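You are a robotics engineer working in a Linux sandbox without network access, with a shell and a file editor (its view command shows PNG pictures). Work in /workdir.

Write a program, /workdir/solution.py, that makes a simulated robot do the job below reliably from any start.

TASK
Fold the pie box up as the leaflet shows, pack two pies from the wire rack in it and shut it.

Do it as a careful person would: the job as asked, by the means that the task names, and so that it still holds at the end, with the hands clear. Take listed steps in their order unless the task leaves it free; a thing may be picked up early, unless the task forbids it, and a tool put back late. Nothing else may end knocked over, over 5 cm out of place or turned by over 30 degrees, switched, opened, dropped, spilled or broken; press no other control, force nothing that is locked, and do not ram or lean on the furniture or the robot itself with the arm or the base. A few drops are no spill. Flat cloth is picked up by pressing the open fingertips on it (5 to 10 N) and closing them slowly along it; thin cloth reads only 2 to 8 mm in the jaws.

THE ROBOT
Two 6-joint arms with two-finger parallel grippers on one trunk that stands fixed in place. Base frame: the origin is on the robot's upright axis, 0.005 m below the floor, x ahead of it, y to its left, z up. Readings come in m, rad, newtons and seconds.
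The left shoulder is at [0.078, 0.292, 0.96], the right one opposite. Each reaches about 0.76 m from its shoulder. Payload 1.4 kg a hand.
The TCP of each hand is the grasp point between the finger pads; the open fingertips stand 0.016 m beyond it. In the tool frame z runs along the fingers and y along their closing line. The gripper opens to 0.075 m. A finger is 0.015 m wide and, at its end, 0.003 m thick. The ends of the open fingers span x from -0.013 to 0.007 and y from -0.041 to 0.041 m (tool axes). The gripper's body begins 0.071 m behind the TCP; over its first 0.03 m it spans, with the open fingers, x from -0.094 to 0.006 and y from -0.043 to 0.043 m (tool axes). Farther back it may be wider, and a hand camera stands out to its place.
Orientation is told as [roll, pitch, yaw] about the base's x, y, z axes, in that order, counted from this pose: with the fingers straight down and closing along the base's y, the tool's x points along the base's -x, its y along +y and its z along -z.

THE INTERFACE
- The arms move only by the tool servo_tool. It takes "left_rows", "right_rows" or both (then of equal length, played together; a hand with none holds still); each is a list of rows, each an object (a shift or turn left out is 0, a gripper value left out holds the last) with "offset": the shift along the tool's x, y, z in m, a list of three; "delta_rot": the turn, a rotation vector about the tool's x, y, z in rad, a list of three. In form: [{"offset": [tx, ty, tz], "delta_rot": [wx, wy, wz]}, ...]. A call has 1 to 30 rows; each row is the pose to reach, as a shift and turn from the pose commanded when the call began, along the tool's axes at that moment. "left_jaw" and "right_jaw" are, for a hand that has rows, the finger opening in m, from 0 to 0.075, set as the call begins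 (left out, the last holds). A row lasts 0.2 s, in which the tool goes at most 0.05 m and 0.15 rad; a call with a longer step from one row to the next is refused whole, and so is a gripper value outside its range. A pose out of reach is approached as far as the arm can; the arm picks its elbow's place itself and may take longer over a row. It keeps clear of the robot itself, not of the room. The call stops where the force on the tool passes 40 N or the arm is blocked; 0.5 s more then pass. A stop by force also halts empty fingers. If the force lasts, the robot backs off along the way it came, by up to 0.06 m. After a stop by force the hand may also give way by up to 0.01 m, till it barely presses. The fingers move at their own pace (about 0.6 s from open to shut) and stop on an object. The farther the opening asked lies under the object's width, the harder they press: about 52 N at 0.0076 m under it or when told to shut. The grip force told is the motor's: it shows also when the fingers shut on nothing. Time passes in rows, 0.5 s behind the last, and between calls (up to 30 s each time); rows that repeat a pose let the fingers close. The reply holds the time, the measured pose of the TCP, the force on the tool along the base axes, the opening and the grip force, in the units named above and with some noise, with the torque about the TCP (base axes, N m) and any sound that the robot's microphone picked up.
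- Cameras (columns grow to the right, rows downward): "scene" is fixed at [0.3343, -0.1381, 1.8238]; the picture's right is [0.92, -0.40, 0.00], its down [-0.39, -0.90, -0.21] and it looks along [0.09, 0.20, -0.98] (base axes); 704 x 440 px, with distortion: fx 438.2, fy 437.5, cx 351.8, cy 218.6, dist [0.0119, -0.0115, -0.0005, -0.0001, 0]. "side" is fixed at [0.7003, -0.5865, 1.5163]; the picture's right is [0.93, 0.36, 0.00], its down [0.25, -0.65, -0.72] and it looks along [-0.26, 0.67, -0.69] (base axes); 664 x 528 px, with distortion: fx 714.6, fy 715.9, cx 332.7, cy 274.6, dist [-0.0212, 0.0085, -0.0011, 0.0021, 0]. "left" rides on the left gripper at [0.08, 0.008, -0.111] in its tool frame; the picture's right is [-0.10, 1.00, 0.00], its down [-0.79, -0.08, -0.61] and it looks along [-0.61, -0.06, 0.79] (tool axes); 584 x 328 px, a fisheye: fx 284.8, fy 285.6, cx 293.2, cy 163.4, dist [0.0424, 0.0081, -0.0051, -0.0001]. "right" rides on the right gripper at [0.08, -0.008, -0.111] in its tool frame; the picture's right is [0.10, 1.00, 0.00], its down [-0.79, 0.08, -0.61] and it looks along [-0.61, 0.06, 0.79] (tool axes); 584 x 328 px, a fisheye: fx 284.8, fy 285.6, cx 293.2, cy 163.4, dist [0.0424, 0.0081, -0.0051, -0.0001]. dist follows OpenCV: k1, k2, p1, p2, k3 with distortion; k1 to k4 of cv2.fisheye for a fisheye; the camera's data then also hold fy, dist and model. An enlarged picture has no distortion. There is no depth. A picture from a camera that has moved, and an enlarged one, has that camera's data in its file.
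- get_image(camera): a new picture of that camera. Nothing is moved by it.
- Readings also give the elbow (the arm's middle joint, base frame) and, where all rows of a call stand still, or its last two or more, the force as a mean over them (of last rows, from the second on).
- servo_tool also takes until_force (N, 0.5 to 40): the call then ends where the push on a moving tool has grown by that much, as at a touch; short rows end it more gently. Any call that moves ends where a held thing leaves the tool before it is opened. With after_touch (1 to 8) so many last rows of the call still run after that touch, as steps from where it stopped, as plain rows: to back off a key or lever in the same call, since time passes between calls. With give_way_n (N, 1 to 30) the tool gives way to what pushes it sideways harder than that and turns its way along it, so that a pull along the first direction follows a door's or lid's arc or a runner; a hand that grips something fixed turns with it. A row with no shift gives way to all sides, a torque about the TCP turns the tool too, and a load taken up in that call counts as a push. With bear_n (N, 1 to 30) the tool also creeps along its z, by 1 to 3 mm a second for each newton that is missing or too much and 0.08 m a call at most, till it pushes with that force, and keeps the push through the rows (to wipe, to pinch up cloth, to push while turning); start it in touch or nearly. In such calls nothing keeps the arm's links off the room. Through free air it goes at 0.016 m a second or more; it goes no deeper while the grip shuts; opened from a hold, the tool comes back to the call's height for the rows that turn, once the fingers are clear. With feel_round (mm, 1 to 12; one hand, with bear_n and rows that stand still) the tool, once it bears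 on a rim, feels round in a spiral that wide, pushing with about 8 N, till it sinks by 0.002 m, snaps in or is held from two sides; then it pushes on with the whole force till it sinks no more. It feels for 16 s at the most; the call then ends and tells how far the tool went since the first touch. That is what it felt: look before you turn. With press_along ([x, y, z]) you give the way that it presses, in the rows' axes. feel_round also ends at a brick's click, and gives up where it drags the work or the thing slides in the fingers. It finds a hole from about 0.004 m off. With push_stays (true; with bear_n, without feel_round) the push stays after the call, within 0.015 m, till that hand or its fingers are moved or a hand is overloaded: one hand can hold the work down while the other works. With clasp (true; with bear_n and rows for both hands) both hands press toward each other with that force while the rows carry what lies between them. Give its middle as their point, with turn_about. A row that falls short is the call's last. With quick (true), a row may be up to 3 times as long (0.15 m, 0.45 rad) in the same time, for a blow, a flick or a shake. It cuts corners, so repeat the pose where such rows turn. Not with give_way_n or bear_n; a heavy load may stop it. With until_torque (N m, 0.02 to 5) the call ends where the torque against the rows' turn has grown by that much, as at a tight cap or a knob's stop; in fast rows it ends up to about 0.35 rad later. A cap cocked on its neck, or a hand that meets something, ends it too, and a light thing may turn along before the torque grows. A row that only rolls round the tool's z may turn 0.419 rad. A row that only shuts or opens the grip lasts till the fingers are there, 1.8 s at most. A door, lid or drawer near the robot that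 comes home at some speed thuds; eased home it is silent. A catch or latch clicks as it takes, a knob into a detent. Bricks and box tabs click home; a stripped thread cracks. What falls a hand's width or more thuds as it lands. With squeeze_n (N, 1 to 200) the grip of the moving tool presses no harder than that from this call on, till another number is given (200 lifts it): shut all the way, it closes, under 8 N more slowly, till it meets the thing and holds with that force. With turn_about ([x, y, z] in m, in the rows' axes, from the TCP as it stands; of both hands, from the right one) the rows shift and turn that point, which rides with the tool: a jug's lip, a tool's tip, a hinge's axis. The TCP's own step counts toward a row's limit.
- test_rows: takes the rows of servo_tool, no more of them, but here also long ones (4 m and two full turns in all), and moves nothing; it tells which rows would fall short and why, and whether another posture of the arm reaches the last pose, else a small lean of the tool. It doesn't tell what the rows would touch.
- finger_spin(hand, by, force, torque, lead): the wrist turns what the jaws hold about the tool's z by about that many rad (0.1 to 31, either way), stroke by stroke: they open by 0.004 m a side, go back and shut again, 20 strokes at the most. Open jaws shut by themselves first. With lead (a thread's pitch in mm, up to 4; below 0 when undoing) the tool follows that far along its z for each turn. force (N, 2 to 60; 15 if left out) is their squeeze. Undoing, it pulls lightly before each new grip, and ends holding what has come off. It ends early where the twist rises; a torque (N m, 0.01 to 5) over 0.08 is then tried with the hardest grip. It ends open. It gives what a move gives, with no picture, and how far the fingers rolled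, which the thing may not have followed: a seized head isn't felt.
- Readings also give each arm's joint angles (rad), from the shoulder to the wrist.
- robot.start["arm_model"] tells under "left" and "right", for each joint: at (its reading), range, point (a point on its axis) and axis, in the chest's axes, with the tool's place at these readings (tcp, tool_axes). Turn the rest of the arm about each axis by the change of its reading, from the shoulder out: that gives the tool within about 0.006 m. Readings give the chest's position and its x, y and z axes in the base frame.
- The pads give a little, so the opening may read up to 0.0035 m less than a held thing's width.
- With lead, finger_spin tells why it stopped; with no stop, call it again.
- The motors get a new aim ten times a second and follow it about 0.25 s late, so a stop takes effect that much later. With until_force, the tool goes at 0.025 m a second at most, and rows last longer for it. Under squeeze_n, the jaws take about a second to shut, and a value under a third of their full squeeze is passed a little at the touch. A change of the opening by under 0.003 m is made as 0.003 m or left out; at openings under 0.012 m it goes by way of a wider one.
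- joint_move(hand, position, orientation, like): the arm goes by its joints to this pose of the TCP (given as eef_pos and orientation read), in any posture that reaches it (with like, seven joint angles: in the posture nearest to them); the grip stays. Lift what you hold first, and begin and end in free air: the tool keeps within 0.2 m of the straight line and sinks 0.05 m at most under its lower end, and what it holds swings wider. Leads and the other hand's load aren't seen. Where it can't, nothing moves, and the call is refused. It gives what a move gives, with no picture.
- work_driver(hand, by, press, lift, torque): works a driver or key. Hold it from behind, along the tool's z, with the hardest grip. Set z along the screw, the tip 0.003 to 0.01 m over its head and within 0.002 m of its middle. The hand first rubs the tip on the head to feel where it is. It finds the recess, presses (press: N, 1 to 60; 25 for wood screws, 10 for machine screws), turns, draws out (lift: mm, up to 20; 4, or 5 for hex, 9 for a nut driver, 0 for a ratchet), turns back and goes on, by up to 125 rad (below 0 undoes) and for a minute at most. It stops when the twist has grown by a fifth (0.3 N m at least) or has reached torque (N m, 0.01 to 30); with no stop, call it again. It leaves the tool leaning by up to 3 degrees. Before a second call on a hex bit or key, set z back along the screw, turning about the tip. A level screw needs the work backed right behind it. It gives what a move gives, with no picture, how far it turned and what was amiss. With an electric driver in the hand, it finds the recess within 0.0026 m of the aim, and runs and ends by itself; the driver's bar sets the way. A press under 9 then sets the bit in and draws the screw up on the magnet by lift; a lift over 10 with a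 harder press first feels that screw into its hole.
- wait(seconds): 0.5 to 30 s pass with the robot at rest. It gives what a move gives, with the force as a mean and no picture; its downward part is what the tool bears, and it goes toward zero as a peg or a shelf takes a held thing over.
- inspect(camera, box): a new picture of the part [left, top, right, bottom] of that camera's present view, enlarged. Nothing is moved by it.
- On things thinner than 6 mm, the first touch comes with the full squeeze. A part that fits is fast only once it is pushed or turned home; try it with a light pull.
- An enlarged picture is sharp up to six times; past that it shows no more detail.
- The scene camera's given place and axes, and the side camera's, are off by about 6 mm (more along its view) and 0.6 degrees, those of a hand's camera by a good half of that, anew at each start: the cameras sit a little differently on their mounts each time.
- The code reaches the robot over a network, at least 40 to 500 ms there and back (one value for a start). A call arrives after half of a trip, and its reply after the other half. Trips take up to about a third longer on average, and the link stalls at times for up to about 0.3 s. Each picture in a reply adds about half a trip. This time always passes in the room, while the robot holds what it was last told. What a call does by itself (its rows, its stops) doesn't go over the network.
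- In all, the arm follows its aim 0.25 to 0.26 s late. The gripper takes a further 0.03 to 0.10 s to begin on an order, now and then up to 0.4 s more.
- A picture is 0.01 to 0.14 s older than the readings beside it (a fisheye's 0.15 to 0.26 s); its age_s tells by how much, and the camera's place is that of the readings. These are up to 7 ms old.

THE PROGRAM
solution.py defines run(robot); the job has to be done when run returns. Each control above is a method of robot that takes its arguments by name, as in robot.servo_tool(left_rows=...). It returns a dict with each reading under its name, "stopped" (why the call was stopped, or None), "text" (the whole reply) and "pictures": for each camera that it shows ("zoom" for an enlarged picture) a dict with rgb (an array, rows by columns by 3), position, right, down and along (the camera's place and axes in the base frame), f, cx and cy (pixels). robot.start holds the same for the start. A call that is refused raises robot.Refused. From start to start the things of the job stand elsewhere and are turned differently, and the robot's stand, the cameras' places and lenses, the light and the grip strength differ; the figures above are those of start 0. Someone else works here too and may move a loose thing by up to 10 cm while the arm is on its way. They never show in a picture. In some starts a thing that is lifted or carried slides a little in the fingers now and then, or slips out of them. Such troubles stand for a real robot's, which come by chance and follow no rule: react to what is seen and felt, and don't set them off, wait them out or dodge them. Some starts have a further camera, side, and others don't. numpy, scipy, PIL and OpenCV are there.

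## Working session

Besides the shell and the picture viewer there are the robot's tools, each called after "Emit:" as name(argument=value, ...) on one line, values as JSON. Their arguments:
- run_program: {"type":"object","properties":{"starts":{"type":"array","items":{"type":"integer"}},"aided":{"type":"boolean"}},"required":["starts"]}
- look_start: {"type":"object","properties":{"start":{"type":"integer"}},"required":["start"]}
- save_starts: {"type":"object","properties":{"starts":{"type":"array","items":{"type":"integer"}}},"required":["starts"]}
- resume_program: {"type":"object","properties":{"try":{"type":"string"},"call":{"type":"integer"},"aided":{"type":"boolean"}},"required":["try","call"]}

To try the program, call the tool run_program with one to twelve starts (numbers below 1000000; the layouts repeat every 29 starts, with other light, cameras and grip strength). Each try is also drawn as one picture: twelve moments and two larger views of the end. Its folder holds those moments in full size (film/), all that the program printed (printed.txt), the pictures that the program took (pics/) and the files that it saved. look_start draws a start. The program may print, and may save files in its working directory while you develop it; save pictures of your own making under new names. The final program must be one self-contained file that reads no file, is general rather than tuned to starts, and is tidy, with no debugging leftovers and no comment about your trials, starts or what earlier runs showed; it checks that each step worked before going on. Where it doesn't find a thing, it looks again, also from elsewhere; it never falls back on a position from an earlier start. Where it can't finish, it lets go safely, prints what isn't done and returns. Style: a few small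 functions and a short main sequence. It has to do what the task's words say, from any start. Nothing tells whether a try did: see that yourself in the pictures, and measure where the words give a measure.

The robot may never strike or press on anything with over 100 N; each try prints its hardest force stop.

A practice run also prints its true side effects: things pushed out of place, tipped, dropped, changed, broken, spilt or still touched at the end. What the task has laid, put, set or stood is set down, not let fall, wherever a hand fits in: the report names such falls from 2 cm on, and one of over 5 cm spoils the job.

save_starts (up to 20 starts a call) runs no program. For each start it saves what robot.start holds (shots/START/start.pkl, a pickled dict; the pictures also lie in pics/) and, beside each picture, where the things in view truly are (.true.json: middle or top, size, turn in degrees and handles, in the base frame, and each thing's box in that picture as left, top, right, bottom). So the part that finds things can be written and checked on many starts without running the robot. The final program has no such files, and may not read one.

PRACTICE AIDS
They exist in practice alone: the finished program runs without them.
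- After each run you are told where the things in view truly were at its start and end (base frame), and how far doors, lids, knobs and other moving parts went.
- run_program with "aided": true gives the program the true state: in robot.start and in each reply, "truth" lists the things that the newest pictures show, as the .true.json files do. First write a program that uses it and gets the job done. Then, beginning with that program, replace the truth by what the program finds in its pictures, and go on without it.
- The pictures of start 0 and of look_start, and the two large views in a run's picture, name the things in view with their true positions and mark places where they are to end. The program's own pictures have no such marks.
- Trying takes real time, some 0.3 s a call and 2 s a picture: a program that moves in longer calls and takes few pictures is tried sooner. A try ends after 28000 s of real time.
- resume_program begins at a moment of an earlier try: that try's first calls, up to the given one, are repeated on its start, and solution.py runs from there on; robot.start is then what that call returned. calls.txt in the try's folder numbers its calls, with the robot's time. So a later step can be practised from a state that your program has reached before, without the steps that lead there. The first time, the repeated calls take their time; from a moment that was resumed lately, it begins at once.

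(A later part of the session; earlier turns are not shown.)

```bash
cd /workdir && cat s/e_rig.py s/i_main.py
```

```text
# ---------------------------------------------------------------- moving

Aim = namedtuple("Aim", "tool point width")     # pose of a hand, its point that touches, its opening
Plan = namedtuple("Plan", "cost hand way aims centres radii")
TIP = 14.5
TOO_TIGHT = 12      # cost of a plan in which an arm would brush against something
TRUNK = solid(pose(), [(-100, -420, 0), (175, 420, 915)])
COLUMN = solid(pose(), [(-100, -90, 0), (90, 90, 915)])
BEAM = grid([-30, 45, 120], range(-390, 400, 60), [825, 880])       # middles of balls that fill the top of the trunk
TABLE_HEIGHT = 735      # of a common table: the search for the blank begins there


def fingers(frame, at, roll, width, pitch, flip, tip=0):
    """A hand that points down a frame's z and closes along its x, then rolls about y and leans toward its camera.

    The finger on the low side of x (tip -1), that on the high side (1) or their middle (0) ends at the given point.
    """
    point = np.array([np.clip(pitch, -5.5, 6.5) * abs(tip), tip * flip * width / 2, TIP])
    return Aim(frame @ pose(ry(-roll) @ rz(-90 * flip) @ DOWN @ ry(-pitch), at) @ pose(at=-point), point, width)


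def raised(aim, height):
    return aim._replace(tool=pose(at=[0, 0, height]) @ aim.tool)


def drawn_back(aim, way):
    return aim._replace(tool=aim.tool @ pose(at=[0, 0, -way]))


class Rig:
    """The robot with its two arms, and what it knows of the table."""

    def __init__(self, robot):
        self.robot = robot
        self.arms = {hand: Arm(hand, robot.start) for hand in HANDS}
        self.mounts = {name: pose() for name in robot.start["pictures"] if name not in HANDS}      # errors of the fixed cameras
        self.box = Box(pose(at=[0, 0, TABLE_HEIGHT]))
        self.seen = self.box        # as last seen; self.box is as expected now
        self.brink = self.leaflet = self.rack = pose(at=[2000, 0, 0])     # out of the way until they are found
        self.rack_home = None       # where the rack stood, once it has been pulled
        self.pies, self.packed = [], []     # the loose ones, and those in the box in its own frame
        self.loose = tuple(PANELS)[1:]      # the panels that the tabs don't hold yet
        self.clicks = 0
        self.lid_home = False       # whether a finger has felt the lid go all the way down
        self.way_back = None        # while a pie is carried: the hand, and the aims that would set it down again
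        self.adrift = False
        self.read(robot.start)

    def read(self, reply):
        self.reply = reply
        self.clicks += reply["text"].count("click")
        for hand, arm in self.arms.items():
            joints = np.array(reply[hand + "_joint angles"])[JOINTS]
            arm.slack = np.clip(arm.slack + (joints - arm.joints) / 0.004, -1, 1)
            arm.joints, arm.jaw = joints, reply[hand + "_grip_width"] * 1000
        note(self, reply)
        return reply

    def view(self, camera, around=None):
        """A new picture; a fixed camera's can be enlarged round some points."""
        balls = [arm.balls(arm.joints, arm.jaw) for arm in self.arms.values()] + [(BEAM, [70] * len(BEAM))]
        if around is None or camera in HANDS:
            picture = self.robot.get_image(camera=camera)["pictures"][camera]
        else:
            whole = self.robot.start["pictures"][camera]
            spots = pixels(whole, place(inv(self.mounts[camera] @ camera_pose(whole)), around))
            size = np.array(whole["rgb"].shape[1::-1])
            corner = np.clip(spots.min(0), 0, size - 40)
            part = np.r_[corner, np.clip(spots.max(0), corner + 40, size)].astype(int).tolist()
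            picture = self.robot.inspect(camera=camera, box=part)["pictures"]["zoom"]
        arm = self.arms.get(camera)
        where = arm.camera(arm.joints, arm.slack, arm.error) if arm else self.mounts[camera] @ camera_pose(picture)
        return View(picture, where, *map(np.concatenate, zip(*balls)))

    def obstacles(self, but=()):
        things = {"leaflet": solid(self.leaflet @ pose(ry(15)), [(0, -215, 0), (200, 215, 300)]),
                  "rack": solid(self.rack, [(-96, -62, -20), (96, 62, 3)])}
        things.update((index, solid(pie, [(-24, -47, -7), (24, 47, 19)])) for index, pie in enumerate(self.pies))
        return [block for name, block in things.items() if name not in but]

    def send(self, orders, options):
        """One call to the robot, with joint angles for both arms in each row."""
        for (hand, arm), part in zip(self.arms.items(), orders.swapaxes(0, 1)):
            if hand + "_rows" in options or (part != arm.order).any():
                options[hand + "_rows"] = [
                    {"offset": (step[:3, 3] / 1000).tolist(), "delta_rot": rotvec(step[:3, :3]).tolist()}
                    for step in inv(arm.chain(arm.order)[0]) @ arm.chain(part)[0]]
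                arm.order = part[-1]
        return self.read(self.robot.servo_tool(**options))

    def play(self, tracks, loads={}, **options):
        """Run joint tracks together, in at least a row for each entry, while the loads change evenly."""
        count = max(map(len, tracks.values()))
        for count in range(count, 400):
            leads = {hand: self.arms[hand].orders(track, loads.get(hand, 0), count) for hand, track in tracks.items()}
            if all(self.arms[hand].fits_rows(leads[hand]) for hand in tracks):
                break
        for hand, track in tracks.items():
            self.arms[hand].goal, self.arms[hand].load, options[hand + "_rows"] = track[-1], loads.get(hand, np.zeros(6)), []
        orders = np.stack([leads.get(hand, [arm.order] * count) for hand, arm in self.arms.items()], 1)
        while len(orders):
            reply = self.send(orders[:30], options)
            if not reply["stopped"] and "out of reach" not in reply["text"]:
                orders = orders[30:]
                continue
            for arm in self.arms.values():
                arm.order, self.adrift = arm.joints, True
            slip = re.search(r"row (\d+).*left the tool", reply["stopped"] or "")
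            if not slip or self.way_back:
                for arm in self.arms.values():
                    arm.goal, arm.load = arm.joints, np.zeros(6)
                raise Trouble(reply["stopped"] or "a move fell short")
            orders = orders[int(slip[1]) - 1:]       # card has only sprung off a finger: go on from there
            orders = np.concatenate([np.linspace([arm.joints for arm in self.arms.values()], orders[0], 6)[1:-1], orders])

    def track(self, hand, aims, step, swing):
        arm = self.arms[hand]
        track = arm.solve(through([arm.true(arm.goal)] + [aim.tool for aim in aims], step, swing)[1:])
        if arm.leeway(track).min() < 0:
            raise Trouble("out of reach")
        return track

    def move(self, hand, *aims, push=(0, 0, 0), jaw=None, squeeze=200, step=20, swing=0.12):
        """Go straight through the aims, pushing at the last with a force given in the box's axes."""
        track = self.track(hand, aims, step, swing)
        load = self.arms[hand].strain(track[-1], self.box.frame[:3, :3] @ push, aims[-1].point)
        options = {} if jaw is None else {hand + "_jaw": min(jaw, 75) / 1000, "squeeze_n": squeeze}
        self.play({hand: track}, {hand: load}, **options)

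    def force(self, most, **paths):
        """Go through aims against springy card: the motors are led by as much as the card bends the arms, up to a force."""
        for aims in zip(*paths.values()):
            aims = {self.arms[hand]: aim for hand, aim in zip(paths, aims)}
            for _ in range(3):
                jaws = {arm.hand + "_jaw": aim.width / 1000 for arm, aim in aims.items() if abs(aim.width - arm.jaw) > 3}
                self.play({arm.hand: self.track(arm.hand, [aim], 8, 0.07) for arm, aim in aims.items()},
                          {arm.hand: arm.burden(aim.point, most) for arm, aim in aims.items()}, squeeze_n=200, **jaws)
                miss = max(norm((arm.now() - aim.tool)[:3, 3]) for arm, aim in aims.items())
                if miss < 7:
                    break
            rep("force", *paths, snap=True)
            if miss > 24:
                raise Trouble("the card did not give way as it should")
        return miss

    def grip(self, hand, jaw, squeeze=200):
        arm = self.arms[hand]
        self.play({hand: arm.goal[None]}, {hand: arm.load}, squeeze_n=squeeze, **{hand + "_jaw": jaw / 1000})
        return arm.jaw

    def take(self, hand):
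        if not 1 < self.grip(hand, 0) < 8:
            raise Trouble("the jaws did not get hold of the card")

    def has_pie(self, hand):
        return 35 < self.arms[hand].jaw < 55 and "left the tool" not in self.reply["text"]

    def wait(self, seconds):
        self.read(self.robot.wait(seconds=seconds))

    def press(self, hand, aim, push, beside=None):
        """Set the fingertip down gently, then bear on it."""
        self.move(hand, beside or raised(aim, 10))
        self.move(hand, aim, step=3, jaw=aim.width and aim.width + 3)
        self.move(hand, aim, aim, aim, push=push)

    def let_go(self):
        """After trouble: set a pie down, take the push off both hands and open them, wide if they span springy card."""
        with suppress(Trouble):
            if self.way_back and self.has_pie(self.way_back[0]):
                self.move(*self.way_back, step=6)
        self.way_back = None
        for hand, arm in self.arms.items():
            with suppress(Trouble):
                self.play({hand: np.array([arm.joints] * 6)}, squeeze_n=200, **{hand + "_jaw": 0.075 if arm.jaw > 6 else 0.02})

    def regain(self):
        """A stop leaves it unsure what the motors were last told; a move by the joints settles that."""
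        for hand, arm in self.arms.items():
            tool = arm.chain(arm.order)[0]
            with suppress(self.robot.Refused):
                self.read(self.robot.joint_move(
                    hand=hand, position=(tool[:3, 3] / 1000).tolist(), like=np.insert(arm.order, 2, 0).tolist(),
                    orientation=Rotation.from_matrix(tool[:3, :3] @ DOWN).as_euler("xyz").tolist()))
        self.adrift = False

    def aloft(self, hand, joints):
        """The way straight up until the hand is over everything; it leans where wrist or elbow are at their end."""
        arm = self.arms[hand]
        tool, (centres, radii) = arm.true(joints), arm.balls(joints, 75)
        top = max(self.box.frame[2, 3] + 50, *(box.corners(name)[:, 2].max() for box in (self.box, self.seen) for name in PANELS))
        rise = max(top + 55 - (centres[:, 2] - radii).min(), 1)
        tools = through([tool, pose(at=[0, 0, rise]) @ tool], 20, 1)
        for _ in range(5):
            track = arm.solve(tools)
            excess = np.maximum(track[:, 3:4] - max(joints[3], arm.limits[1, 3] - 0.08),
                                (min(joints[2], arm.crook + 0.45) - track[:, 2:3]) / 3).clip(0)
            tools[:, :3, :3] = turn(-0.7 * excess * arm.chain(track)[2][:, 3]) @ tools[:, :3, :3]
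        return track[:max(1, np.argmin(np.r_[arm.leeway(track), 0] > 0.03))]

    def travel(self, goals, **jaws):
        """Take the hands up, across and down to these joint angles."""
        def rise():
            self.play({hand: self.aloft(hand, self.arms[hand].goal) for hand in goals})
        if self.adrift:
            with suppress(Trouble):
                rise()
            self.regain()
        rise()
        ups, downs = {hand: self.arms[hand].goal for hand in goals}, {hand: self.aloft(hand, goals[hand])[::-1] for hand in goals}
        count = max(int(np.abs(ups[hand] - downs[hand][0]).sum() / 0.18) + 2 for hand in goals)
        self.play({hand: np.vstack([np.linspace(ups[hand], downs[hand][0], count), downs[hand]]) for hand in goals},
                  **{hand + "_jaw": jaw / 1000 for hand, jaw in jaws.items()}, **{"squeeze_n": 200} if jaws else {})

    def approach(self, **aims):
        """Bring the hands to these aims, and a hand without one out of the way."""
        self.travel({hand: arm.solve(aims[hand].tool) if hand in aims else arm.rest for hand, arm in self.arms.items()},
                    **{hand: aim.width for hand, aim in aims.items()})

    def plans(self, hand, aims_of, *choices, touching=(), boxes=(), down=0, dislike=lambda *way: 0):
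        """The ways to do a move that the arm can reach, also while it is led to press down; the roomiest first."""
        arm, ways = self.arms[hand], list(product(*choices))
        aims = [aims_of(*way) for way in ways]
        tools, points, widths = (np.array(part) for part in zip(*(zip(*each) for each in aims)))
        joints = arm.solve(tools)
        led = joints + arm.strain(joints, [0, 0, -down], points)
        (centres, radii), (ordered, _) = arm.balls(joints, widths), arm.balls(led, widths, truly=False)
        table = solid(self.box.frame, [(-2000, -2000, -500), (2000, 2000, 0)])
        card = [(np.array([inward for inward, _ in each]), each[0][1]) for each in zip(*(box.solids(touching) for box in boxes or [self.box]))]
        jumps = np.abs(np.diff(joints, axis=1, append=joints[:, -1:])).max(-1) > 2
        room = np.array([np.minimum(arm.leeway(joints) - jumps, arm.leeway(led) + 0.02) * 150 - 5,
                         np.minimum(clearance(centres, radii, [TRUNK]), clearance(ordered, radii, [TRUNK])),
                         clearance(centres, radii, card) * 2,
                         clearance(centres, radii, [table, *self.obstacles(touching)])]).min(-1)
        cost = np.exp(-room / 8).sum(0) + 2 * np.exp(-room[:2] / 3).sum(0) + [dislike(*way) for way in ways]
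        return [Plan(cost[i], hand, ways[i], aims[i], (centres[i], ordered[i]), radii)
                for i in np.argsort(cost) if room[:2, i].min() > -3 and cost[i] < TOO_TIGHT]


def best(*options):
    """The cheapest plan, or pair of plans that keep clear of each other; an option lists the plans for one hand or for both."""
    def crowding(one, other=None):
        if other is None:
            return 0
        gaps = np.minimum(*(cdist(a.reshape(-1, 3), b.reshape(-1, 3)) for a, b in zip(one.centres, other.centres)))
        gap = (gaps - np.resize(one.radii, len(gaps))[:, None] - np.resize(other.radii, gaps.shape[1])).min()
        return np.exp((12 - gap) / 8) + np.exp((20 - gap) / 25)
    least, chosen = TOO_TIGHT, None
    for first, *rest in options:
        for plans in product(first[:8], *rest):
            cost = sum(plan.cost for plan in plans)
            if cost < least and cost + crowding(*plans) < least:
                least, chosen = cost + crowding(*plans), plans
    if not chosen:
        raise Trouble("out of reach")
    rep("plan %.2f %s" % (least, [(p.hand[0], round(float(p.cost), 2), p.way) for p in chosen]), plain=True)
    return least, *chosen
# ---------------------------------------------------------------- the job

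HANDY = np.array([385, 150, -85])      # x, y and heading at which both arms reach all of the box


def room(rig, frames, outline, feet, solids):
    """For each frame, how far a thing's outline there stays from other things, and its feet from the table's edge."""
    return np.minimum(clearance(place(frames, outline), 0, solids), place(inv(rig.brink) @ frames, feet)[..., 0].min(-1))


def spot_of(box):
    return np.r_[box.frame[:2, 3], (heading(box.frame[:, 0]) + 180) % 360 - 180]


def frame_at(rig, spots):
    return pose(rz(spots[..., 2]), spots * [1, 1, 0] + [0, 0, rig.box.frame[2, 3]])


def free_spots(rig, offset):
    """Places (x, y, heading) on a lattice to which the box can be slid, the handiest first. The flat blank isn't turned."""
    here = spot_of(rig.box)
    headings = np.arange(-121, -24, 12) + 12 * offset if standing_sides(rig.box) else here[2:]
    spots = grid(np.arange(310, 511, 25) + 25 * offset, np.arange(-90, 311, 40) + 40 * offset, headings)
    spots = spots[norm((spots - here) * [1, 1, 3], axis=1) > 16]
    paths = frame_at(rig, np.linspace(here, spots, 12))
    outline, solids = Box(pose(), rig.box.angles).edges()[::8, 0], [COLUMN, *rig.obstacles()]
    gaps = room(rig, paths, outline, grid([-69, 69], [-82, 82], [0]), solids)
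    lying = grid([-180 * (rig.box.angles["back wall"] < 15), 150 * (rig.box.angles["front wall"] < 15)], [0], [0])
    spots = spots[(gaps.min(0) >= min(gaps[0, 0], 5) - 3) & (np.minimum(gaps[-1], room(rig, paths[-1], outline, lying, solids)) > 12)]
    return spots[np.argsort(norm((spots - HANDY) / [35, 70, 16], axis=1) + norm((spots - here) / [100, 150, 40], axis=1))]


def easy_spot(rig, step, args):
    """Where the arms can do a step with ease; the box stays where it is unless that is much worse."""
    def cost(frame):
        trial = copy(rig)
        trial.box = Box(frame, rig.box.angles)
        with suppress(Trouble):
            return next(step(trial, *args))
        return np.inf
    least, goal, enough = cost(rig.box.frame) - 1.5, spot_of(rig.box), 1.5
    for spot in chain(*(free_spots(rig, offset) for offset in (0, 0.5))) if least > enough else []:
        there = cost(frame_at(rig, spot))
        if there < least:
            least, goal = there, spot
        enough += 0.04 * (there < np.inf)
        if least < enough:
            break
    rep("way %.1f %s" % (least, goal if goal[0] % 0.5 == 0 else None), plain=True)
    return goal


def slide_box(rig, goal):
    """Bring the box to a spot, in legs that an arm can do in one grip."""
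    for _ in range(8):
        here = spot_of(rig.box)
        way = (goal - here) * [1, 1, bool(standing_sides(rig.box))]
        if norm(way * [1, 1, 3]) < 15:
            return
        if standing_sides(rig.box):
            list(shift_box(rig, frame_at(rig, here + way / np.ceil(norm(way / [190, 190, 65])))))
        else:
            middle = rig.box.frame @ pose(at=[-45, 0, 0])
            drag(rig, middle, pose(at=way) @ middle, grid([-45, 0, 45, 85], [-45, 0, 45], [0]))
            rig.box = Box(pose(at=way) @ rig.box.frame, rig.box.angles)
        look_at_box(rig)


def attempt(rig, done, step, *args, tries=4, needed=True, looks=(look_at_box,)):
    """Repeat a step, looking again each time, until it is done. A step yields its cost before it moves anything."""
    reason = "it did not stay as it should"
    for _ in range(tries):
        if done():
            return
        try:
            rep("== %s %s" % (step.__name__, args), plain=True)
            slide_box(rig, easy_spot(rig, step, args))
            list(step(rig, *args))
        except Trouble as trouble:
            rep("TROUBLE %s" % trouble, *HANDS, trouble=True)
            reason = trouble
            rig.let_go()
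        for look in looks:
            try:
                look(rig)
            except Trouble as trouble:
                rep("TROUBLE in look %s" % trouble, *HANDS, trouble=True)
                rig.let_go()
                look(rig)
    if needed and not done():
        raise Trouble(reason)


def past(rig, name, angle):
    return lambda: rig.box.angles[name] > angle


def raise_sides(rig):
    for name in sorted(SIDES, key=lambda side: rig.box.hinge(side)[0, 3]):
        attempt(rig, past(rig, name, 74), crease, name, tries=12)
        attempt(rig, past(rig, name, 85), crease, name, tries=2, needed=False)


def fold_ears(rig):
    for angle, name in product((85, 76), EARS):
        attempt(rig, past(rig, name, angle), fold_in, name, tries=5)


def close_front(rig):
    def rolled():
        return rig.clicks > 1 or rig.box.angles["front wall"] > 78 and sum(rig.box.angles[name] for name in FRONT) > 235
    attempt(rig, past(rig, "front wall", 15), tip_box, "front wall", 55)
    for last in (False, False, True):
        for name in () if rolled() else SIDES:
            attempt(rig, past(rig, name, 86), square_side, name, tries=1, needed=False)
        attempt(rig, rolled, roll_front, tries=1, needed=last)
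    attempt(rig, lambda: rig.loose == LID, press_tabs)


def raise_lid(rig):
    """The wings' creases are broken in while the lid still lies: later the hands have no room for that."""
    for name in WINGS:
        attempt(rig, past(rig, name, 24), crease, name, tries=5, needed=False)
    attempt(rig, past(rig, "back wall", 28), tip_box, "back wall", 84)
    for name in WINGS:
        attempt(rig, past(rig, name, 84), fold_in, name, tries=5)
        attempt(rig, past(rig, name, 89), fold_in, name, tries=1, needed=False)
    attempt(rig, past(rig, "flap", 42), fold_flap)


def pack_pies(rig):
    looks = (look_at_box, look_at_pies)
    look_at_pies(rig)
    for count in (1, 2):
        attempt(rig, lambda: all(picking_cost(rig, pie) < 2.5 for pie in rig.pies), pull_rack, needed=False, looks=looks)
        attempt(rig, lambda: len(rig.packed) >= count, pack_pie, tries=6, looks=looks)
    with suppress(Trouble):
        tidy_up(rig)


def tidy_up(rig):
    attempt(rig, lambda: rack_is_home(rig), return_rack, tries=3, looks=(look_at_box, look_at_rack))


def close_lid(rig):
    def shut():
        return rig.lid_home and rig.box.angles["back wall"] + rig.box.angles["lid"] > 173
    for count in range(5):
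        attempt(rig, shut, shut_lid, tries=1, needed=count == 4)
        if shut():
            return
        for name in SIDES * (count > 0):
            attempt(rig, shut, square_side, name, tries=1, needed=False)
        for name in WINGS * (count == 2):
            attempt(rig, past(rig, name, 90), fold_in, name, tries=1, needed=False)
        attempt(rig, past(rig, "flap", 35), fold_flap, needed=False)


STAGES = {survey: "finding the things", raise_sides: "folding up the sides", fold_ears: "folding in the ears",
          close_front: "closing the front wall", raise_lid: "folding the back wall, wings and flap",
          pack_pies: "packing the pies", close_lid: "shutting the lid", tidy_up: "putting the rack back if it was pulled"}


def run(robot):
    rig, left = Rig(robot), dict(STAGES)
    try:
        for stage in STAGES:
            stage(rig)
            del left[stage]
    except (Trouble, robot.Refused) as trouble:
        print(f"Stopped because {trouble}. Not done: {'; '.join(left.values())}.")
        rig.let_go()
    with suppress(Trouble):
        rig.approach()
```

```bash
cd /workdir && cat s/g_fold.py
```

```text
# ---------------------------------------------------------------- folding

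FLIPS = (1, -1)


def other(hand):
    return HANDS[hand == "left"]


def upright(pitch, *rest):
    return (pitch / 60) ** 2


def unsupported(rig, spot):
    """The cost of pressing on card at a spot: past the table's edge, that would tip the box off."""
    return TOO_TIGHT * np.exp((12 - place(inv(rig.brink), spot)[0]) / 8)


def holding_plans(rig, hand, xs):
    """Shut fingers that hold the blank down at a spot."""
    def aims(x, y, spin, roll, pitch):
        spot = place(rig.box.frame, [x, y, 0])
        aim = fingers(pose(rz(heading(spot - rig.arms[hand].foot) + 90 + spin), spot), (0, 0, 0), roll, 0, pitch, 1, -1)
        return [aim, raised(aim, 50)]
    return rig.plans(hand, aims, xs, (-35, 0, 35), (-90, -45, 0, 45, 90), (-35, -18, 0, 18, 35), (0, 15, 30), down=20,
                     dislike=lambda x, y, spin, roll, pitch: (y / 150) ** 2 + (roll ** 2 + pitch ** 2) / 8000
                     + unsupported(rig, place(rig.box.frame, [x, y, 0])))


def steadying_plans(rig, hand):
    """Shut fingers that lie on the front wall's top with their slanted edge, leaning away from the lid."""
    def aims(y, spin, lean):
        point = np.array([-14.0, 0, 3.5])
        aim = Aim(rig.box.frame @ pose(rz(spin) @ DOWN @ ry(lean), [65, y, 53]) @ pose(at=-point), point, 0)
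        return [aim, raised(aim, 40)]
    return rig.plans(hand, aims, (0, -25, 25), (0, -20, 20, -40, 40), (55, 48), touching=FRONT + EARS, down=20,
                     dislike=lambda y, spin, lean: (y / 80) ** 2 + (spin / 80) ** 2)


def either(rig, aims_of, *choices, **options):
    return sorted((plan for hand in HANDS for plan in rig.plans(hand, aims_of, *choices, **options)), key=lambda plan: plan.cost)


def hold_down(rig, plan, start, along=0, down=20):
    """One hand holds the box down while the other gets ready."""
    come_to_box(rig, **{other(plan.hand): start, plan.hand: raised(plan.aims[0], 12)})
    rig.press(plan.hand, plan.aims[0], (along, 0, -down))


def ease_off(rig, plan):
    rig.move(plan.hand, plan.aims[0], plan.aims[0], raised(plan.aims[0], 15))


def lift_edge(rig, hand, aim, roll, *_):
    """One fingertip holds the flat card down; the other is squeezed against the edge and lifts it as the hand rolls."""
    rig.press(hand, aim(0, 0, -2.6, 72), (0, 0, -20), beside=aim(-2, 10, -2.6, 75))
    rig.grip(hand, 0, squeeze=8)
    rig.move(hand, *[aim(1 + 8 * part, 0, roll * part, 70.5 - 8 * part) for part in np.linspace(0, 1, 9)],
             push=(0, 0, -20), jaw=0, squeeze=16)
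    rep("lifted", hand)
    rig.move(hand, *[aim(9, 3, roll - 2, rig.arms[hand].jaw)] * 2)
    rig.move(hand, aim(3, 10, roll - 7, 66), aim(0, 12, 0, 72), jaw=75)


def bend_edge(rig, hand, aim, roll, edge, length):
    """Span the panel from its crease to its edge and roll the hand."""
    rig.press(hand, aim(0, 0, -2.6, edge + 12), (0, 0, -11), beside=aim(-3, 10, -2.6, edge + 18))
    rig.move(hand, aim(3, 0, roll, rig.grip(hand, 0, squeeze=13)), push=(0, 0, -8), swing=0.08)
    rig.wait(2)
    rep("bent", hand)
    width = rig.arms[hand].jaw
    eased = max(0.62 * roll - 11 - 0.38 * np.degrees(np.arccos(min(width / length, 1))), 0)
    rig.move(hand, aim(3, 1, eased, width))
    rig.move(hand, *[aim(width / 3 - 20, 8, eased, 60 + width / 4)] * 2, aim(width / 2 - 25, 12, 0, 75), jaw=75)


def overbend(rig, hand, aim, roll, *_):
    """One fingertip holds the card down inside while the other closes and pushes the panel far over."""
    rig.press(hand, aim(-2, 0, -2.6, 72), (0, 0, -16), beside=aim(0, 10, -2.6, 75))
    for width, inward in zip((64, 58, 52, 46, 40, 35, 30, 26), (0, 0, 0, 0, 0, 3, 6, 8)):
        rig.move(hand, aim(-inward, 0, roll, width), push=(0, 0, -22 - inward / 4), jaw=width, swing=0.07)
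        rep("over", hand)
    rig.wait(6)
    rep("bent", hand)
    for width in (32, 40, 50, 62, 75):
        rig.move(hand, aim(0, 0, roll, width), push=(0, 0, -14), jaw=width)
    rig.move(hand, aim(4, 10, 0, 75))


def crease(rig, name):
    """Bend a panel of the lying blank a stage farther toward upright, with one hand."""
    hinge, length, angle = rig.box.hinge(name), rig.box.length(name), rig.box.angles[name]
    edge = length * cos(angle) + CARD * sin(angle)
    if angle < 7:
        stroke, foot, widths, rolls, after = lift_edge, edge - 71.3, (75, 60), [22.5], 10
    elif angle < 60:
        stroke, foot, widths, rolls, after = bend_edge, -5, (edge + 18, edge / 3), [48, 38, 28], min(angle + 24, 68)
    else:
        stroke, foot, widths, rolls, after = overbend, max(-length - 10, edge - 69), (75, 8), [33], 87

    def aim(x, z, roll, width, *way):
        return fingers(hinge, (foot + x, 0, z), roll, width, *way or plan.way[1:], -1)

    def aims(roll, *way):
        return [aim(0, z, -3, widths[0], *way) for z in (15, 0)] + [aim(0, 0, roll, width, *way) for width in widths]

    def dislike(roll, pitch, flip):
        return (rolls[0] - roll) / 12 + abs(pitch / 12) ** 3 + unsupported(rig, place(hinge, [foot, 0, 0]))
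    cost, plan = best([either(rig, aims, rolls, (0, -10, 10, 20, -20), FLIPS, touching=(name,), down=22, dislike=dislike)])
    yield cost
    come_to_box(rig, **{plan.hand: plan.aims[0]})
    stroke(rig, plan.hand, aim, plan.way[0], edge, length)
    rig.box = rig.box.folded({name: after})


def sprung(angle):
    """The angle that a crease keeps after it was held at this one."""
    return 0.63 * (angle - 14)


def pinch(box, name, grip, askew=0, width=3):
    """Jaws on the two faces of a panel.

    A grip tells how far from the crease and along it the fingers end, from which side they come, and which way round.
    """
    angle, (radius, along, side, flip) = box.angles[name], grip
    return fingers(box.hinge(name), (radius * cos(angle), along, radius * sin(angle)), angle + askew - 90, width, side * flip, flip)


def drag(rig, frame, goal, spots, widths=(0,), touching=()):
    """Bear on a lying thing among these spots of it, well clear of the pies, and slide it over the table.

    It swings the less, the wider the fingertips stand and the better they go ahead of its middle.
    Fingers that lean by more than 45 degrees no longer touch with their pads.
    """
    way, steps = unit((goal - frame)[:3, 3]), through([frame, goal], 50, 0.2) @ inv(frame)
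    things, spins = rig.obstacles(["rack"]), range(-90, 91, 15)
    holds = [*product(widths, spins, [0], (0, 15, 30)), *product([0], spins, (-43, -39, -32, -18, 18, 32, 39, 43), (0, 20))]

    def start(hand, spot, hold):
        spot, (width, spin, roll, pitch) = place(frame, spot), hold
        facing = pose(rz(heading(spot - rig.arms[hand].foot) + 90 + spin), spot)
        return fingers(facing, (0, 0, 0), roll, 0, pitch, 1, 1)._replace(width=width)

    def aims(*grip):
        aim = start(*grip)
        return [aim._replace(tool=tool) for tool in steps @ aim.tool]

    def dislike(hand, spot, hold):
        aim, reach = start(hand, spot, hold), frame[:3, :3] @ spot
        tips = place(inv(frame) @ aim.tool, aim.point + grid([0], [-aim.width / 2, aim.width / 2], [0]))
        beyond = np.max(np.abs(tips) - np.abs(spots).max(0))
        lever = abs(np.cross(reach, way)[2]) + max(-reach @ way, 0) / 4
        gap = clearance(place(aim.tool, opened(TIP_BALLS, aim.width)), TIP_BALLS[:, 3], things)
        return (TOO_TIGHT * (beyond > 3) + np.exp((7 - gap) / 2) + np.log1p((lever / (10 + aim.width)) ** 2)
                + 1 + aim.tool[2, 2] + np.exp((0.75 + aim.tool[2, 2]) * 25) - aim.width / 200)
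    free = spots[clearance(place(frame, spots)[:, None], 0, things) > 6]
    _, plan = best(*([rig.plans(hand, aims, [hand], free, holds, touching=touching, down=12, dislike=dislike)] for hand in HANDS))
    hand, (first, *later, last), push = plan.hand, plan.aims, (4.5 * way - [0, 0, 10]) @ rig.box.frame[:3, :3]
    come_to_box(rig, **{hand: raised(first, 25)})
    rig.press(hand, first, (0, 0, -10))
    rig.move(hand, first, first, push=push)
    rig.move(hand, *later, last, last, push=push, step=8)
    rep("dragged", hand, snap=True)
    rig.move(hand, last, last, last)
    rig.move(hand, raised(last, 25))


def standing_sides(box):
    return [name for name in SIDES if box.angles[name] > 55]


def lead_box(rig, boxes, sides):
    """Take the box by one of these sides and lead it through these states.

    That sets the side upright: a little inward while the front wall has to pass it, then a little outward for the wings.
    """
    def aims(name, *grip):
        angle = 86 if rig.loose == LID else min(rig.box.angles[name] + 15, 92)
        steps = [pinch(box.folded({name: angle}), name, (20, *grip)) for box in boxes]
        return [drawn_back(steps[0], 50)._replace(width=34), *steps, drawn_back(steps[-1], 50)]
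    cost, plan = best([either(rig, aims, sides, (0, -20, 20), (0, 15, -15, 30, -30, 40, -40), FLIPS,
                              touching=SIDES, boxes=boxes[:1] + boxes + boxes[-1:])])
    yield cost
    back, *steps, away = plan.aims
    come_to_box(rig, **{plan.hand: back})
    rig.move(plan.hand, steps[0])
    rig.take(plan.hand)
    rig.move(plan.hand, *[raised(aim, 2) for aim in steps], steps[-1], step=10, swing=0.05)
    rep("led", plan.hand)
    rig.box = boxes[-1]
    rig.grip(plan.hand, 25)
    rig.move(plan.hand, away)


def square_side(rig, name):
    return lead_box(rig, [rig.box], [name])


def shift_box(rig, frame):
    return lead_box(rig, [Box(one, rig.box.angles) for one in through([rig.box.frame, frame], 40, 0.2)], standing_sides(rig.box))


def tip_box(rig, name, end):
    """Tip the box over a wall's crease and back, so that the table folds that wall. The lying card needs room to slide."""
    hinge, angles = rig.box.hinge(name), np.linspace(0, end, round(end / 14))
    boxes = [Box(hinge @ pose(ry(angle)) @ inv(hinge) @ rig.box.frame, {**rig.box.angles, name: max(angle, sprung(end) - 5)})
             for angle in [*angles, end, end, *angles[::-1]]]
    for cost in lead_box(rig, boxes, SIDES):
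        yield cost + np.exp(4 - clearance(rig.box.edges()[:, 0], 0, rig.obstacles()) / 6)


def turn_panel(rig, name, ends, grips, touching=()):
    """Take a panel by its faces and turn it about its crease while the other hand holds the box down.

    Jaws that start askew turn the panel as they shut, which spares the wrist some of the turn.
    """
    box, start = rig.box, rig.box.angles[name]
    spots = [-30, 0, 30] + [-200, -150, -95] * int(box.angles["back wall"] < 6) + [95, 152] * int(box.angles["front wall"] < 6)

    def aims(end, grip, askew, count=5):
        ready = pinch(box, name, grip, askew, 34 + 0.8 * askew)
        return [drawn_back(ready, 45), ready] + [pinch(box.folded({name: angle}), name, grip)
                                                 for angle in np.linspace(start + askew, end, count)]

    def dislike(end, grip, askew):
        return ends.index(end) * 0.7 + grips.index(grip) / len(grips) / 3 + askew / 100
    askews = np.unique(np.clip([0, 25, 45], 0, max(105 - start, 0)))
    works = [rig.plans(hand, aims, ends, grips, askews, touching=(name, *touching), dislike=dislike) for hand in HANDS]
    cost, work, hold = best(*((work, steadying_plans(rig, other(hand)) if rig.packed else holding_plans(rig, other(hand), spots))
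                              for hand, work in zip(HANDS, works) if work))
    yield cost
    (end, grip, askew), (back, ready, taken, *turned) = work.way, aims(*work.way, 10)
    hold_down(rig, hold, back, down=16)
    rig.move(work.hand, ready)
    rep("ready", work.hand, snap=True)
    rig.move(work.hand, taken, step=8, jaw=20 + askew / 4)
    rig.take(work.hand)
    rig.move(work.hand, *turned, swing=0.13)
    rig.wait(14 if name in WINGS else 3)      # the longer a crease is held, the less it springs back
    rep("turned", work.hand, snap=True)
    rig.box = box.folded({name: sprung(end)})
    eased = [pinch(box.folded({name: angle}), name, grip) for angle in np.linspace(end, max(sprung(end), start + askew), 9)]
    rig.move(work.hand, *eased, swing=0.14)
    rig.grip(work.hand, 18)
    rig.move(work.hand, drawn_back(eased[-1], 45))
    ease_off(rig, hold)


def fold_in(rig, name):
    """Fold an ear or a wing so far over that it stays square; where the wrist can't turn that far, part of the way.

    Fingers whose wide side faces the crease have to lean away from it, and on a wing they would meet the flap.
    """
    up = int(np.sign(rig.box.hinge(name)[2, 1]))
    radius, along, last, touching = (46, 3, 160, ()) if name in EARS else (34, 8, 156, LID[1:3])
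    sides = [(side, up) for side in (90, 80, 100, 75, 70, 110, 60)] + [(side, -up) for side in (75, 65, 85, 55) if name in EARS]
    return turn_panel(rig, name, [last] + [end for end in (135, 105) if sprung(end) > rig.box.angles[name] + 15],
                      [(radius, along * up, side * up, flip) for side, flip in sides], touching)


def fold_flap(rig):
    """The flap is left springy, so that it clamps the shut lid."""
    return turn_panel(rig, "flap", [104], list(product([20], [0], (0, 20, -20, 40, -40, 60, -60), FLIPS)))


# The upper fingertip (x, z), the hand's roll and its opening, from the front wall's crease.
ROLL_UP = [(120, 22, -35, 0), (90, 22, -40, 0), (76, 52, -45, 15), (57, 73, -45, 30), (34, 86, -45, 44), (12, 90, -45, 44),
           (-3, 90, -43, 44), (-13, 83, -41, 44), (-17, 72, -39, 44), (-18, 62, -37, 44), (-18, 55, -36, 48),
           (-19, 50, -35, 48), (-20, 49, -35, 48), (-26, 53, -33, 54), (-33, 54, -30, 60), (-39, 52, -25, 66)]
ROLL_IN = [(-41, 46, -19, 66), (-41, 40, -13, 66), (-39, 33, -7, 66), (-36, 27, -3, 62), (-33, 21, 0, 57), (-29, 16, 0, 51),
           (-26, 14, 0, 45)]
ROLL_BACK = [(5, 84, -50, 75), (-20, 88, -50, 75), (-36, 91, -45, 75), (-46, 84, -40, 66), (-44, 68, -28, 55), (-42, 54, -16, 48),
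             (-40, 43, -6, 44), (-36, 33, 0, 40), (-31, 26, 0, 35)]


def close_wall(rig, hand, aim, width):
    """Hard pinches walk the inner wall's tabs over the base to the slots."""
    for _ in range(10):
        rig.move(hand, aim, jaw=width)
        rig.move(hand, *[aim] * 6, jaw=0)
        rep("pinch", hand)
        if rig.arms[hand].jaw < 12:
            return
    raise Trouble("the front wall does not close")


def clinch(rig, hand, aim):
    """Close the double wall, then stroke it down in a light pinch until its tabs click."""
    for width, squeeze, down in ((28, 10, 19), (16, 7, 19), (16, 12, 24), (20, 10, 22)):
        close_wall(rig, hand, aim, width)
        rig.grip(hand, 0, squeeze)
        rig.move(hand, *[aim] * 12, push=(0, 0, -down))
        rep("stroked", hand)
        rig.move(hand, *[aim] * 3)
        if rig.clicks > 1:
            break
    rig.grip(hand, 75)


def roll_front(rig):
    """A finger rolls the front wall up and the inner wall over the ears; if these have sprung open again, both fingers do."""
    def aims(path, *way):
        return [fingers(rig.box.hinge("front wall"), (x, 0, z), roll, width, *way, -1) for x, z, roll, width in path]
    works = rig.plans("right", lambda *way: aims((ROLL_UP + ROLL_IN)[1::3], *way), (-10, 0, 10, 20, 30), FLIPS,
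                      touching=FRONT + EARS[:2], dislike=upright)
    cost, work, hold = best([works, works and holding_plans(rig, "left", (-45, -32, -20))])
    yield cost
    curled = rig.box.angles["wall top"] + rig.box.angles["inner wall"] > 60
    steps = aims(ROLL_BACK if curled else ROLL_UP, *work.way)
    hold_down(rig, hold, drawn_back(steps[0], 25), down=19)
    rig.box = rig.box.folded(dict(zip(FRONT, (50, 50, 30))))
    rig.force(10, right=steps)
    rig.force(18, right=aims(ROLL_IN[5 * curled:], *work.way))
    clinch(rig, "right", *aims([(-8, 16, 0, 10)], *work.way))
    rig.box = rig.box.folded(dict(zip(FRONT, (90, 80, 100))))
    ease_off(rig, hold)


def press_tabs(rig):
    """Close the double wall if its tabs have not clicked yet, then press on its top over each of them."""
    def aims(spin, lean, flip):
        wall = rig.box.hinge("front wall") @ pose(at=[-3.2, 0, 0])
        return [fingers(wall, (0, 0, 16), 0, 70, lean, flip)] + [
            fingers(wall @ pose(rz(spin), [0, y, 52]), (0, 0, 0), 0, 0, 0, flip) for y in (-40, 40)]
    cost, plan = best([either(rig, aims, (90, -90, 50, -50), (0, -15, 15), FLIPS, touching=FRONT + EARS, down=22,
                              dislike=lambda spin, lean, flip: upright(lean) - abs(spin) / 90 + 1)])
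    yield cost
    low, *tops = plan.aims
    if rig.clicks < 2:
        come_to_box(rig, **{plan.hand: low})
        clinch(rig, plan.hand, low)
    come_to_box(rig, **{plan.hand: raised(tops[0], 15)})
    for aim in tops:
        rig.press(plan.hand, aim, (0, 0, -12))
        rig.move(plan.hand, aim, aim, push=(0, 0, -22))
        rep("tab", plan.hand)
        rig.move(plan.hand, aim, aim, raised(aim, 15))
    if rig.clicks > 1:
        rig.box = rig.seen = rig.box.folded(dict.fromkeys(FRONT + SIDES + EARS[:2], 90))
        rig.loose = LID


def behind(box, wall, name, radius, gap=CARD + 1):
    """A spot on the outer face of a panel, so far from its crease, as seen from the crease of a wall."""
    return place(inv(box.hinge(wall)) @ box.hinge(name) @ pose(ry(-box.angles[name])), [radius, 0, -gap])


def lid_pushers(box, *way):
    """One finger lifts the lid's end and bends the lid over; the other comes to lie behind the back wall."""
    hinge, sag, aims = box.hinge("back wall"), box.angles["lid"], []
    swing = list(zip(np.linspace(box.angles["back wall"] - 6, 91, 7), [sag] * 7, np.multiply([115, 115, 107, 92, 74, 62, 62], sag < 25)))
    swing += [(91, sag, radius) for radius in (20, 40) if sag >= 25] + [(91, lid, 62) for lid in np.arange(56, min(sag + 6, 55), -8)[::-1]]
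    for wall, lid, radius in swing:
        bent = box.folded({"back wall": wall, "lid": lid})
        upper = behind(bent, "back wall", "lid", radius)
        span = (behind(bent, "back wall", "back wall", 38, 0) - upper)[::2]
        aims.append(fingers(hinge, upper, max(heading(span), -25 - 0.55 * wall, -62), min(norm(span), np.clip(2 * wall - 90, 0, 74)), *way, -1))
    overhang = place(inv(hinge), box.edges()[:, 0])[:, 0].max() - place(inv(hinge) @ aims[0].tool, aims[0].point)[0]
    return [aims[0]._replace(tool=pose(at=hinge[:3, 0] * (overhang + 22)) @ aims[0].tool), *aims, drawn_back(aims[-1], 20)]


def flap_tuckers(box, *way):
    """One finger bends the flap in behind the front wall and rolls up out of the gap; the other takes the lid down."""
    def spot(name, radius, lid, flap=90):
        return behind(box.folded({"back wall": 90, "lid": lid, "flap": flap}), "front wall", name, radius)
    hinge = box.hinge("front wall")
    bent = (64, 118, 30, -26)       # the angles of lid and flap, the finger's distance from the flap's crease, the hand's roll
    tuck = [*np.linspace((52, box.angles["flap"], 35, -30), bent, 8), *np.linspace(bent, (81, 110, 13, -13), 8)]
    return ([fingers(hinge, spot("flap", radius, lid, flap), roll, 40, *way, 1) for lid, flap, radius, roll in tuck]
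            + [fingers(hinge, spot("lid", 88, lid), roll, 40, *way, -1) for lid, roll in ((81, -5), (81, 2), (85, 2), (90, 2), (95, 2))])


def shut_lid(rig):
    """The left hand brings the lid over while the right holds the box, then backs it while the right tucks it in."""
    box, leans = rig.box, range(-45, 46, 15)
    cost, left, right = best([
        rig.plans("left", lambda *way: lid_pushers(box, *way), leans, FLIPS, touching=LID + EARS, dislike=upright),
        rig.plans("right", lambda *way: flap_tuckers(box, *way), leans, FLIPS, touching=FRONT + EARS + LID, down=8, dislike=upright)])
    more, _, hold = best([[left], steadying_plans(rig, "right")])
    yield max(cost, more)
    (below, *steps, away), tucks = left.aims, right.aims
    hold_down(rig, hold, below, along=-5, down=18)
    rig.box = rig.seen = box.folded({"back wall": sprung(91), "lid": sprung(80)})
    if rig.force(17, left=steps) > 11:
        raise Trouble("the wings do not go in")
    ease_off(rig, hold)
    rig.move("right", drawn_back(raised(hold.aims[0], 15), 70))
    rep("released %s" % (right.way,), "left", snap=True)
    rig.box = box.folded({"back wall": 90, "lid": 50})
    rig.travel({"right": rig.arms["right"].solve(drawn_back(tucks[0], 25).tool)}, right=tucks[0].width)
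    rig.lid_home = rig.force(8, left=steps[-1:] * len(tucks), right=tucks) < 12
    rig.wait(15)
    rep("pressed", "right", snap=True)
    rig.box = box.folded(dict.fromkeys(LID, 89))
    rig.move("right", tucks[-1], raised(tucks[-1], 30), step=5)
    rig.move("left", away, step=5)
    rep("up", "left", snap=True)
```

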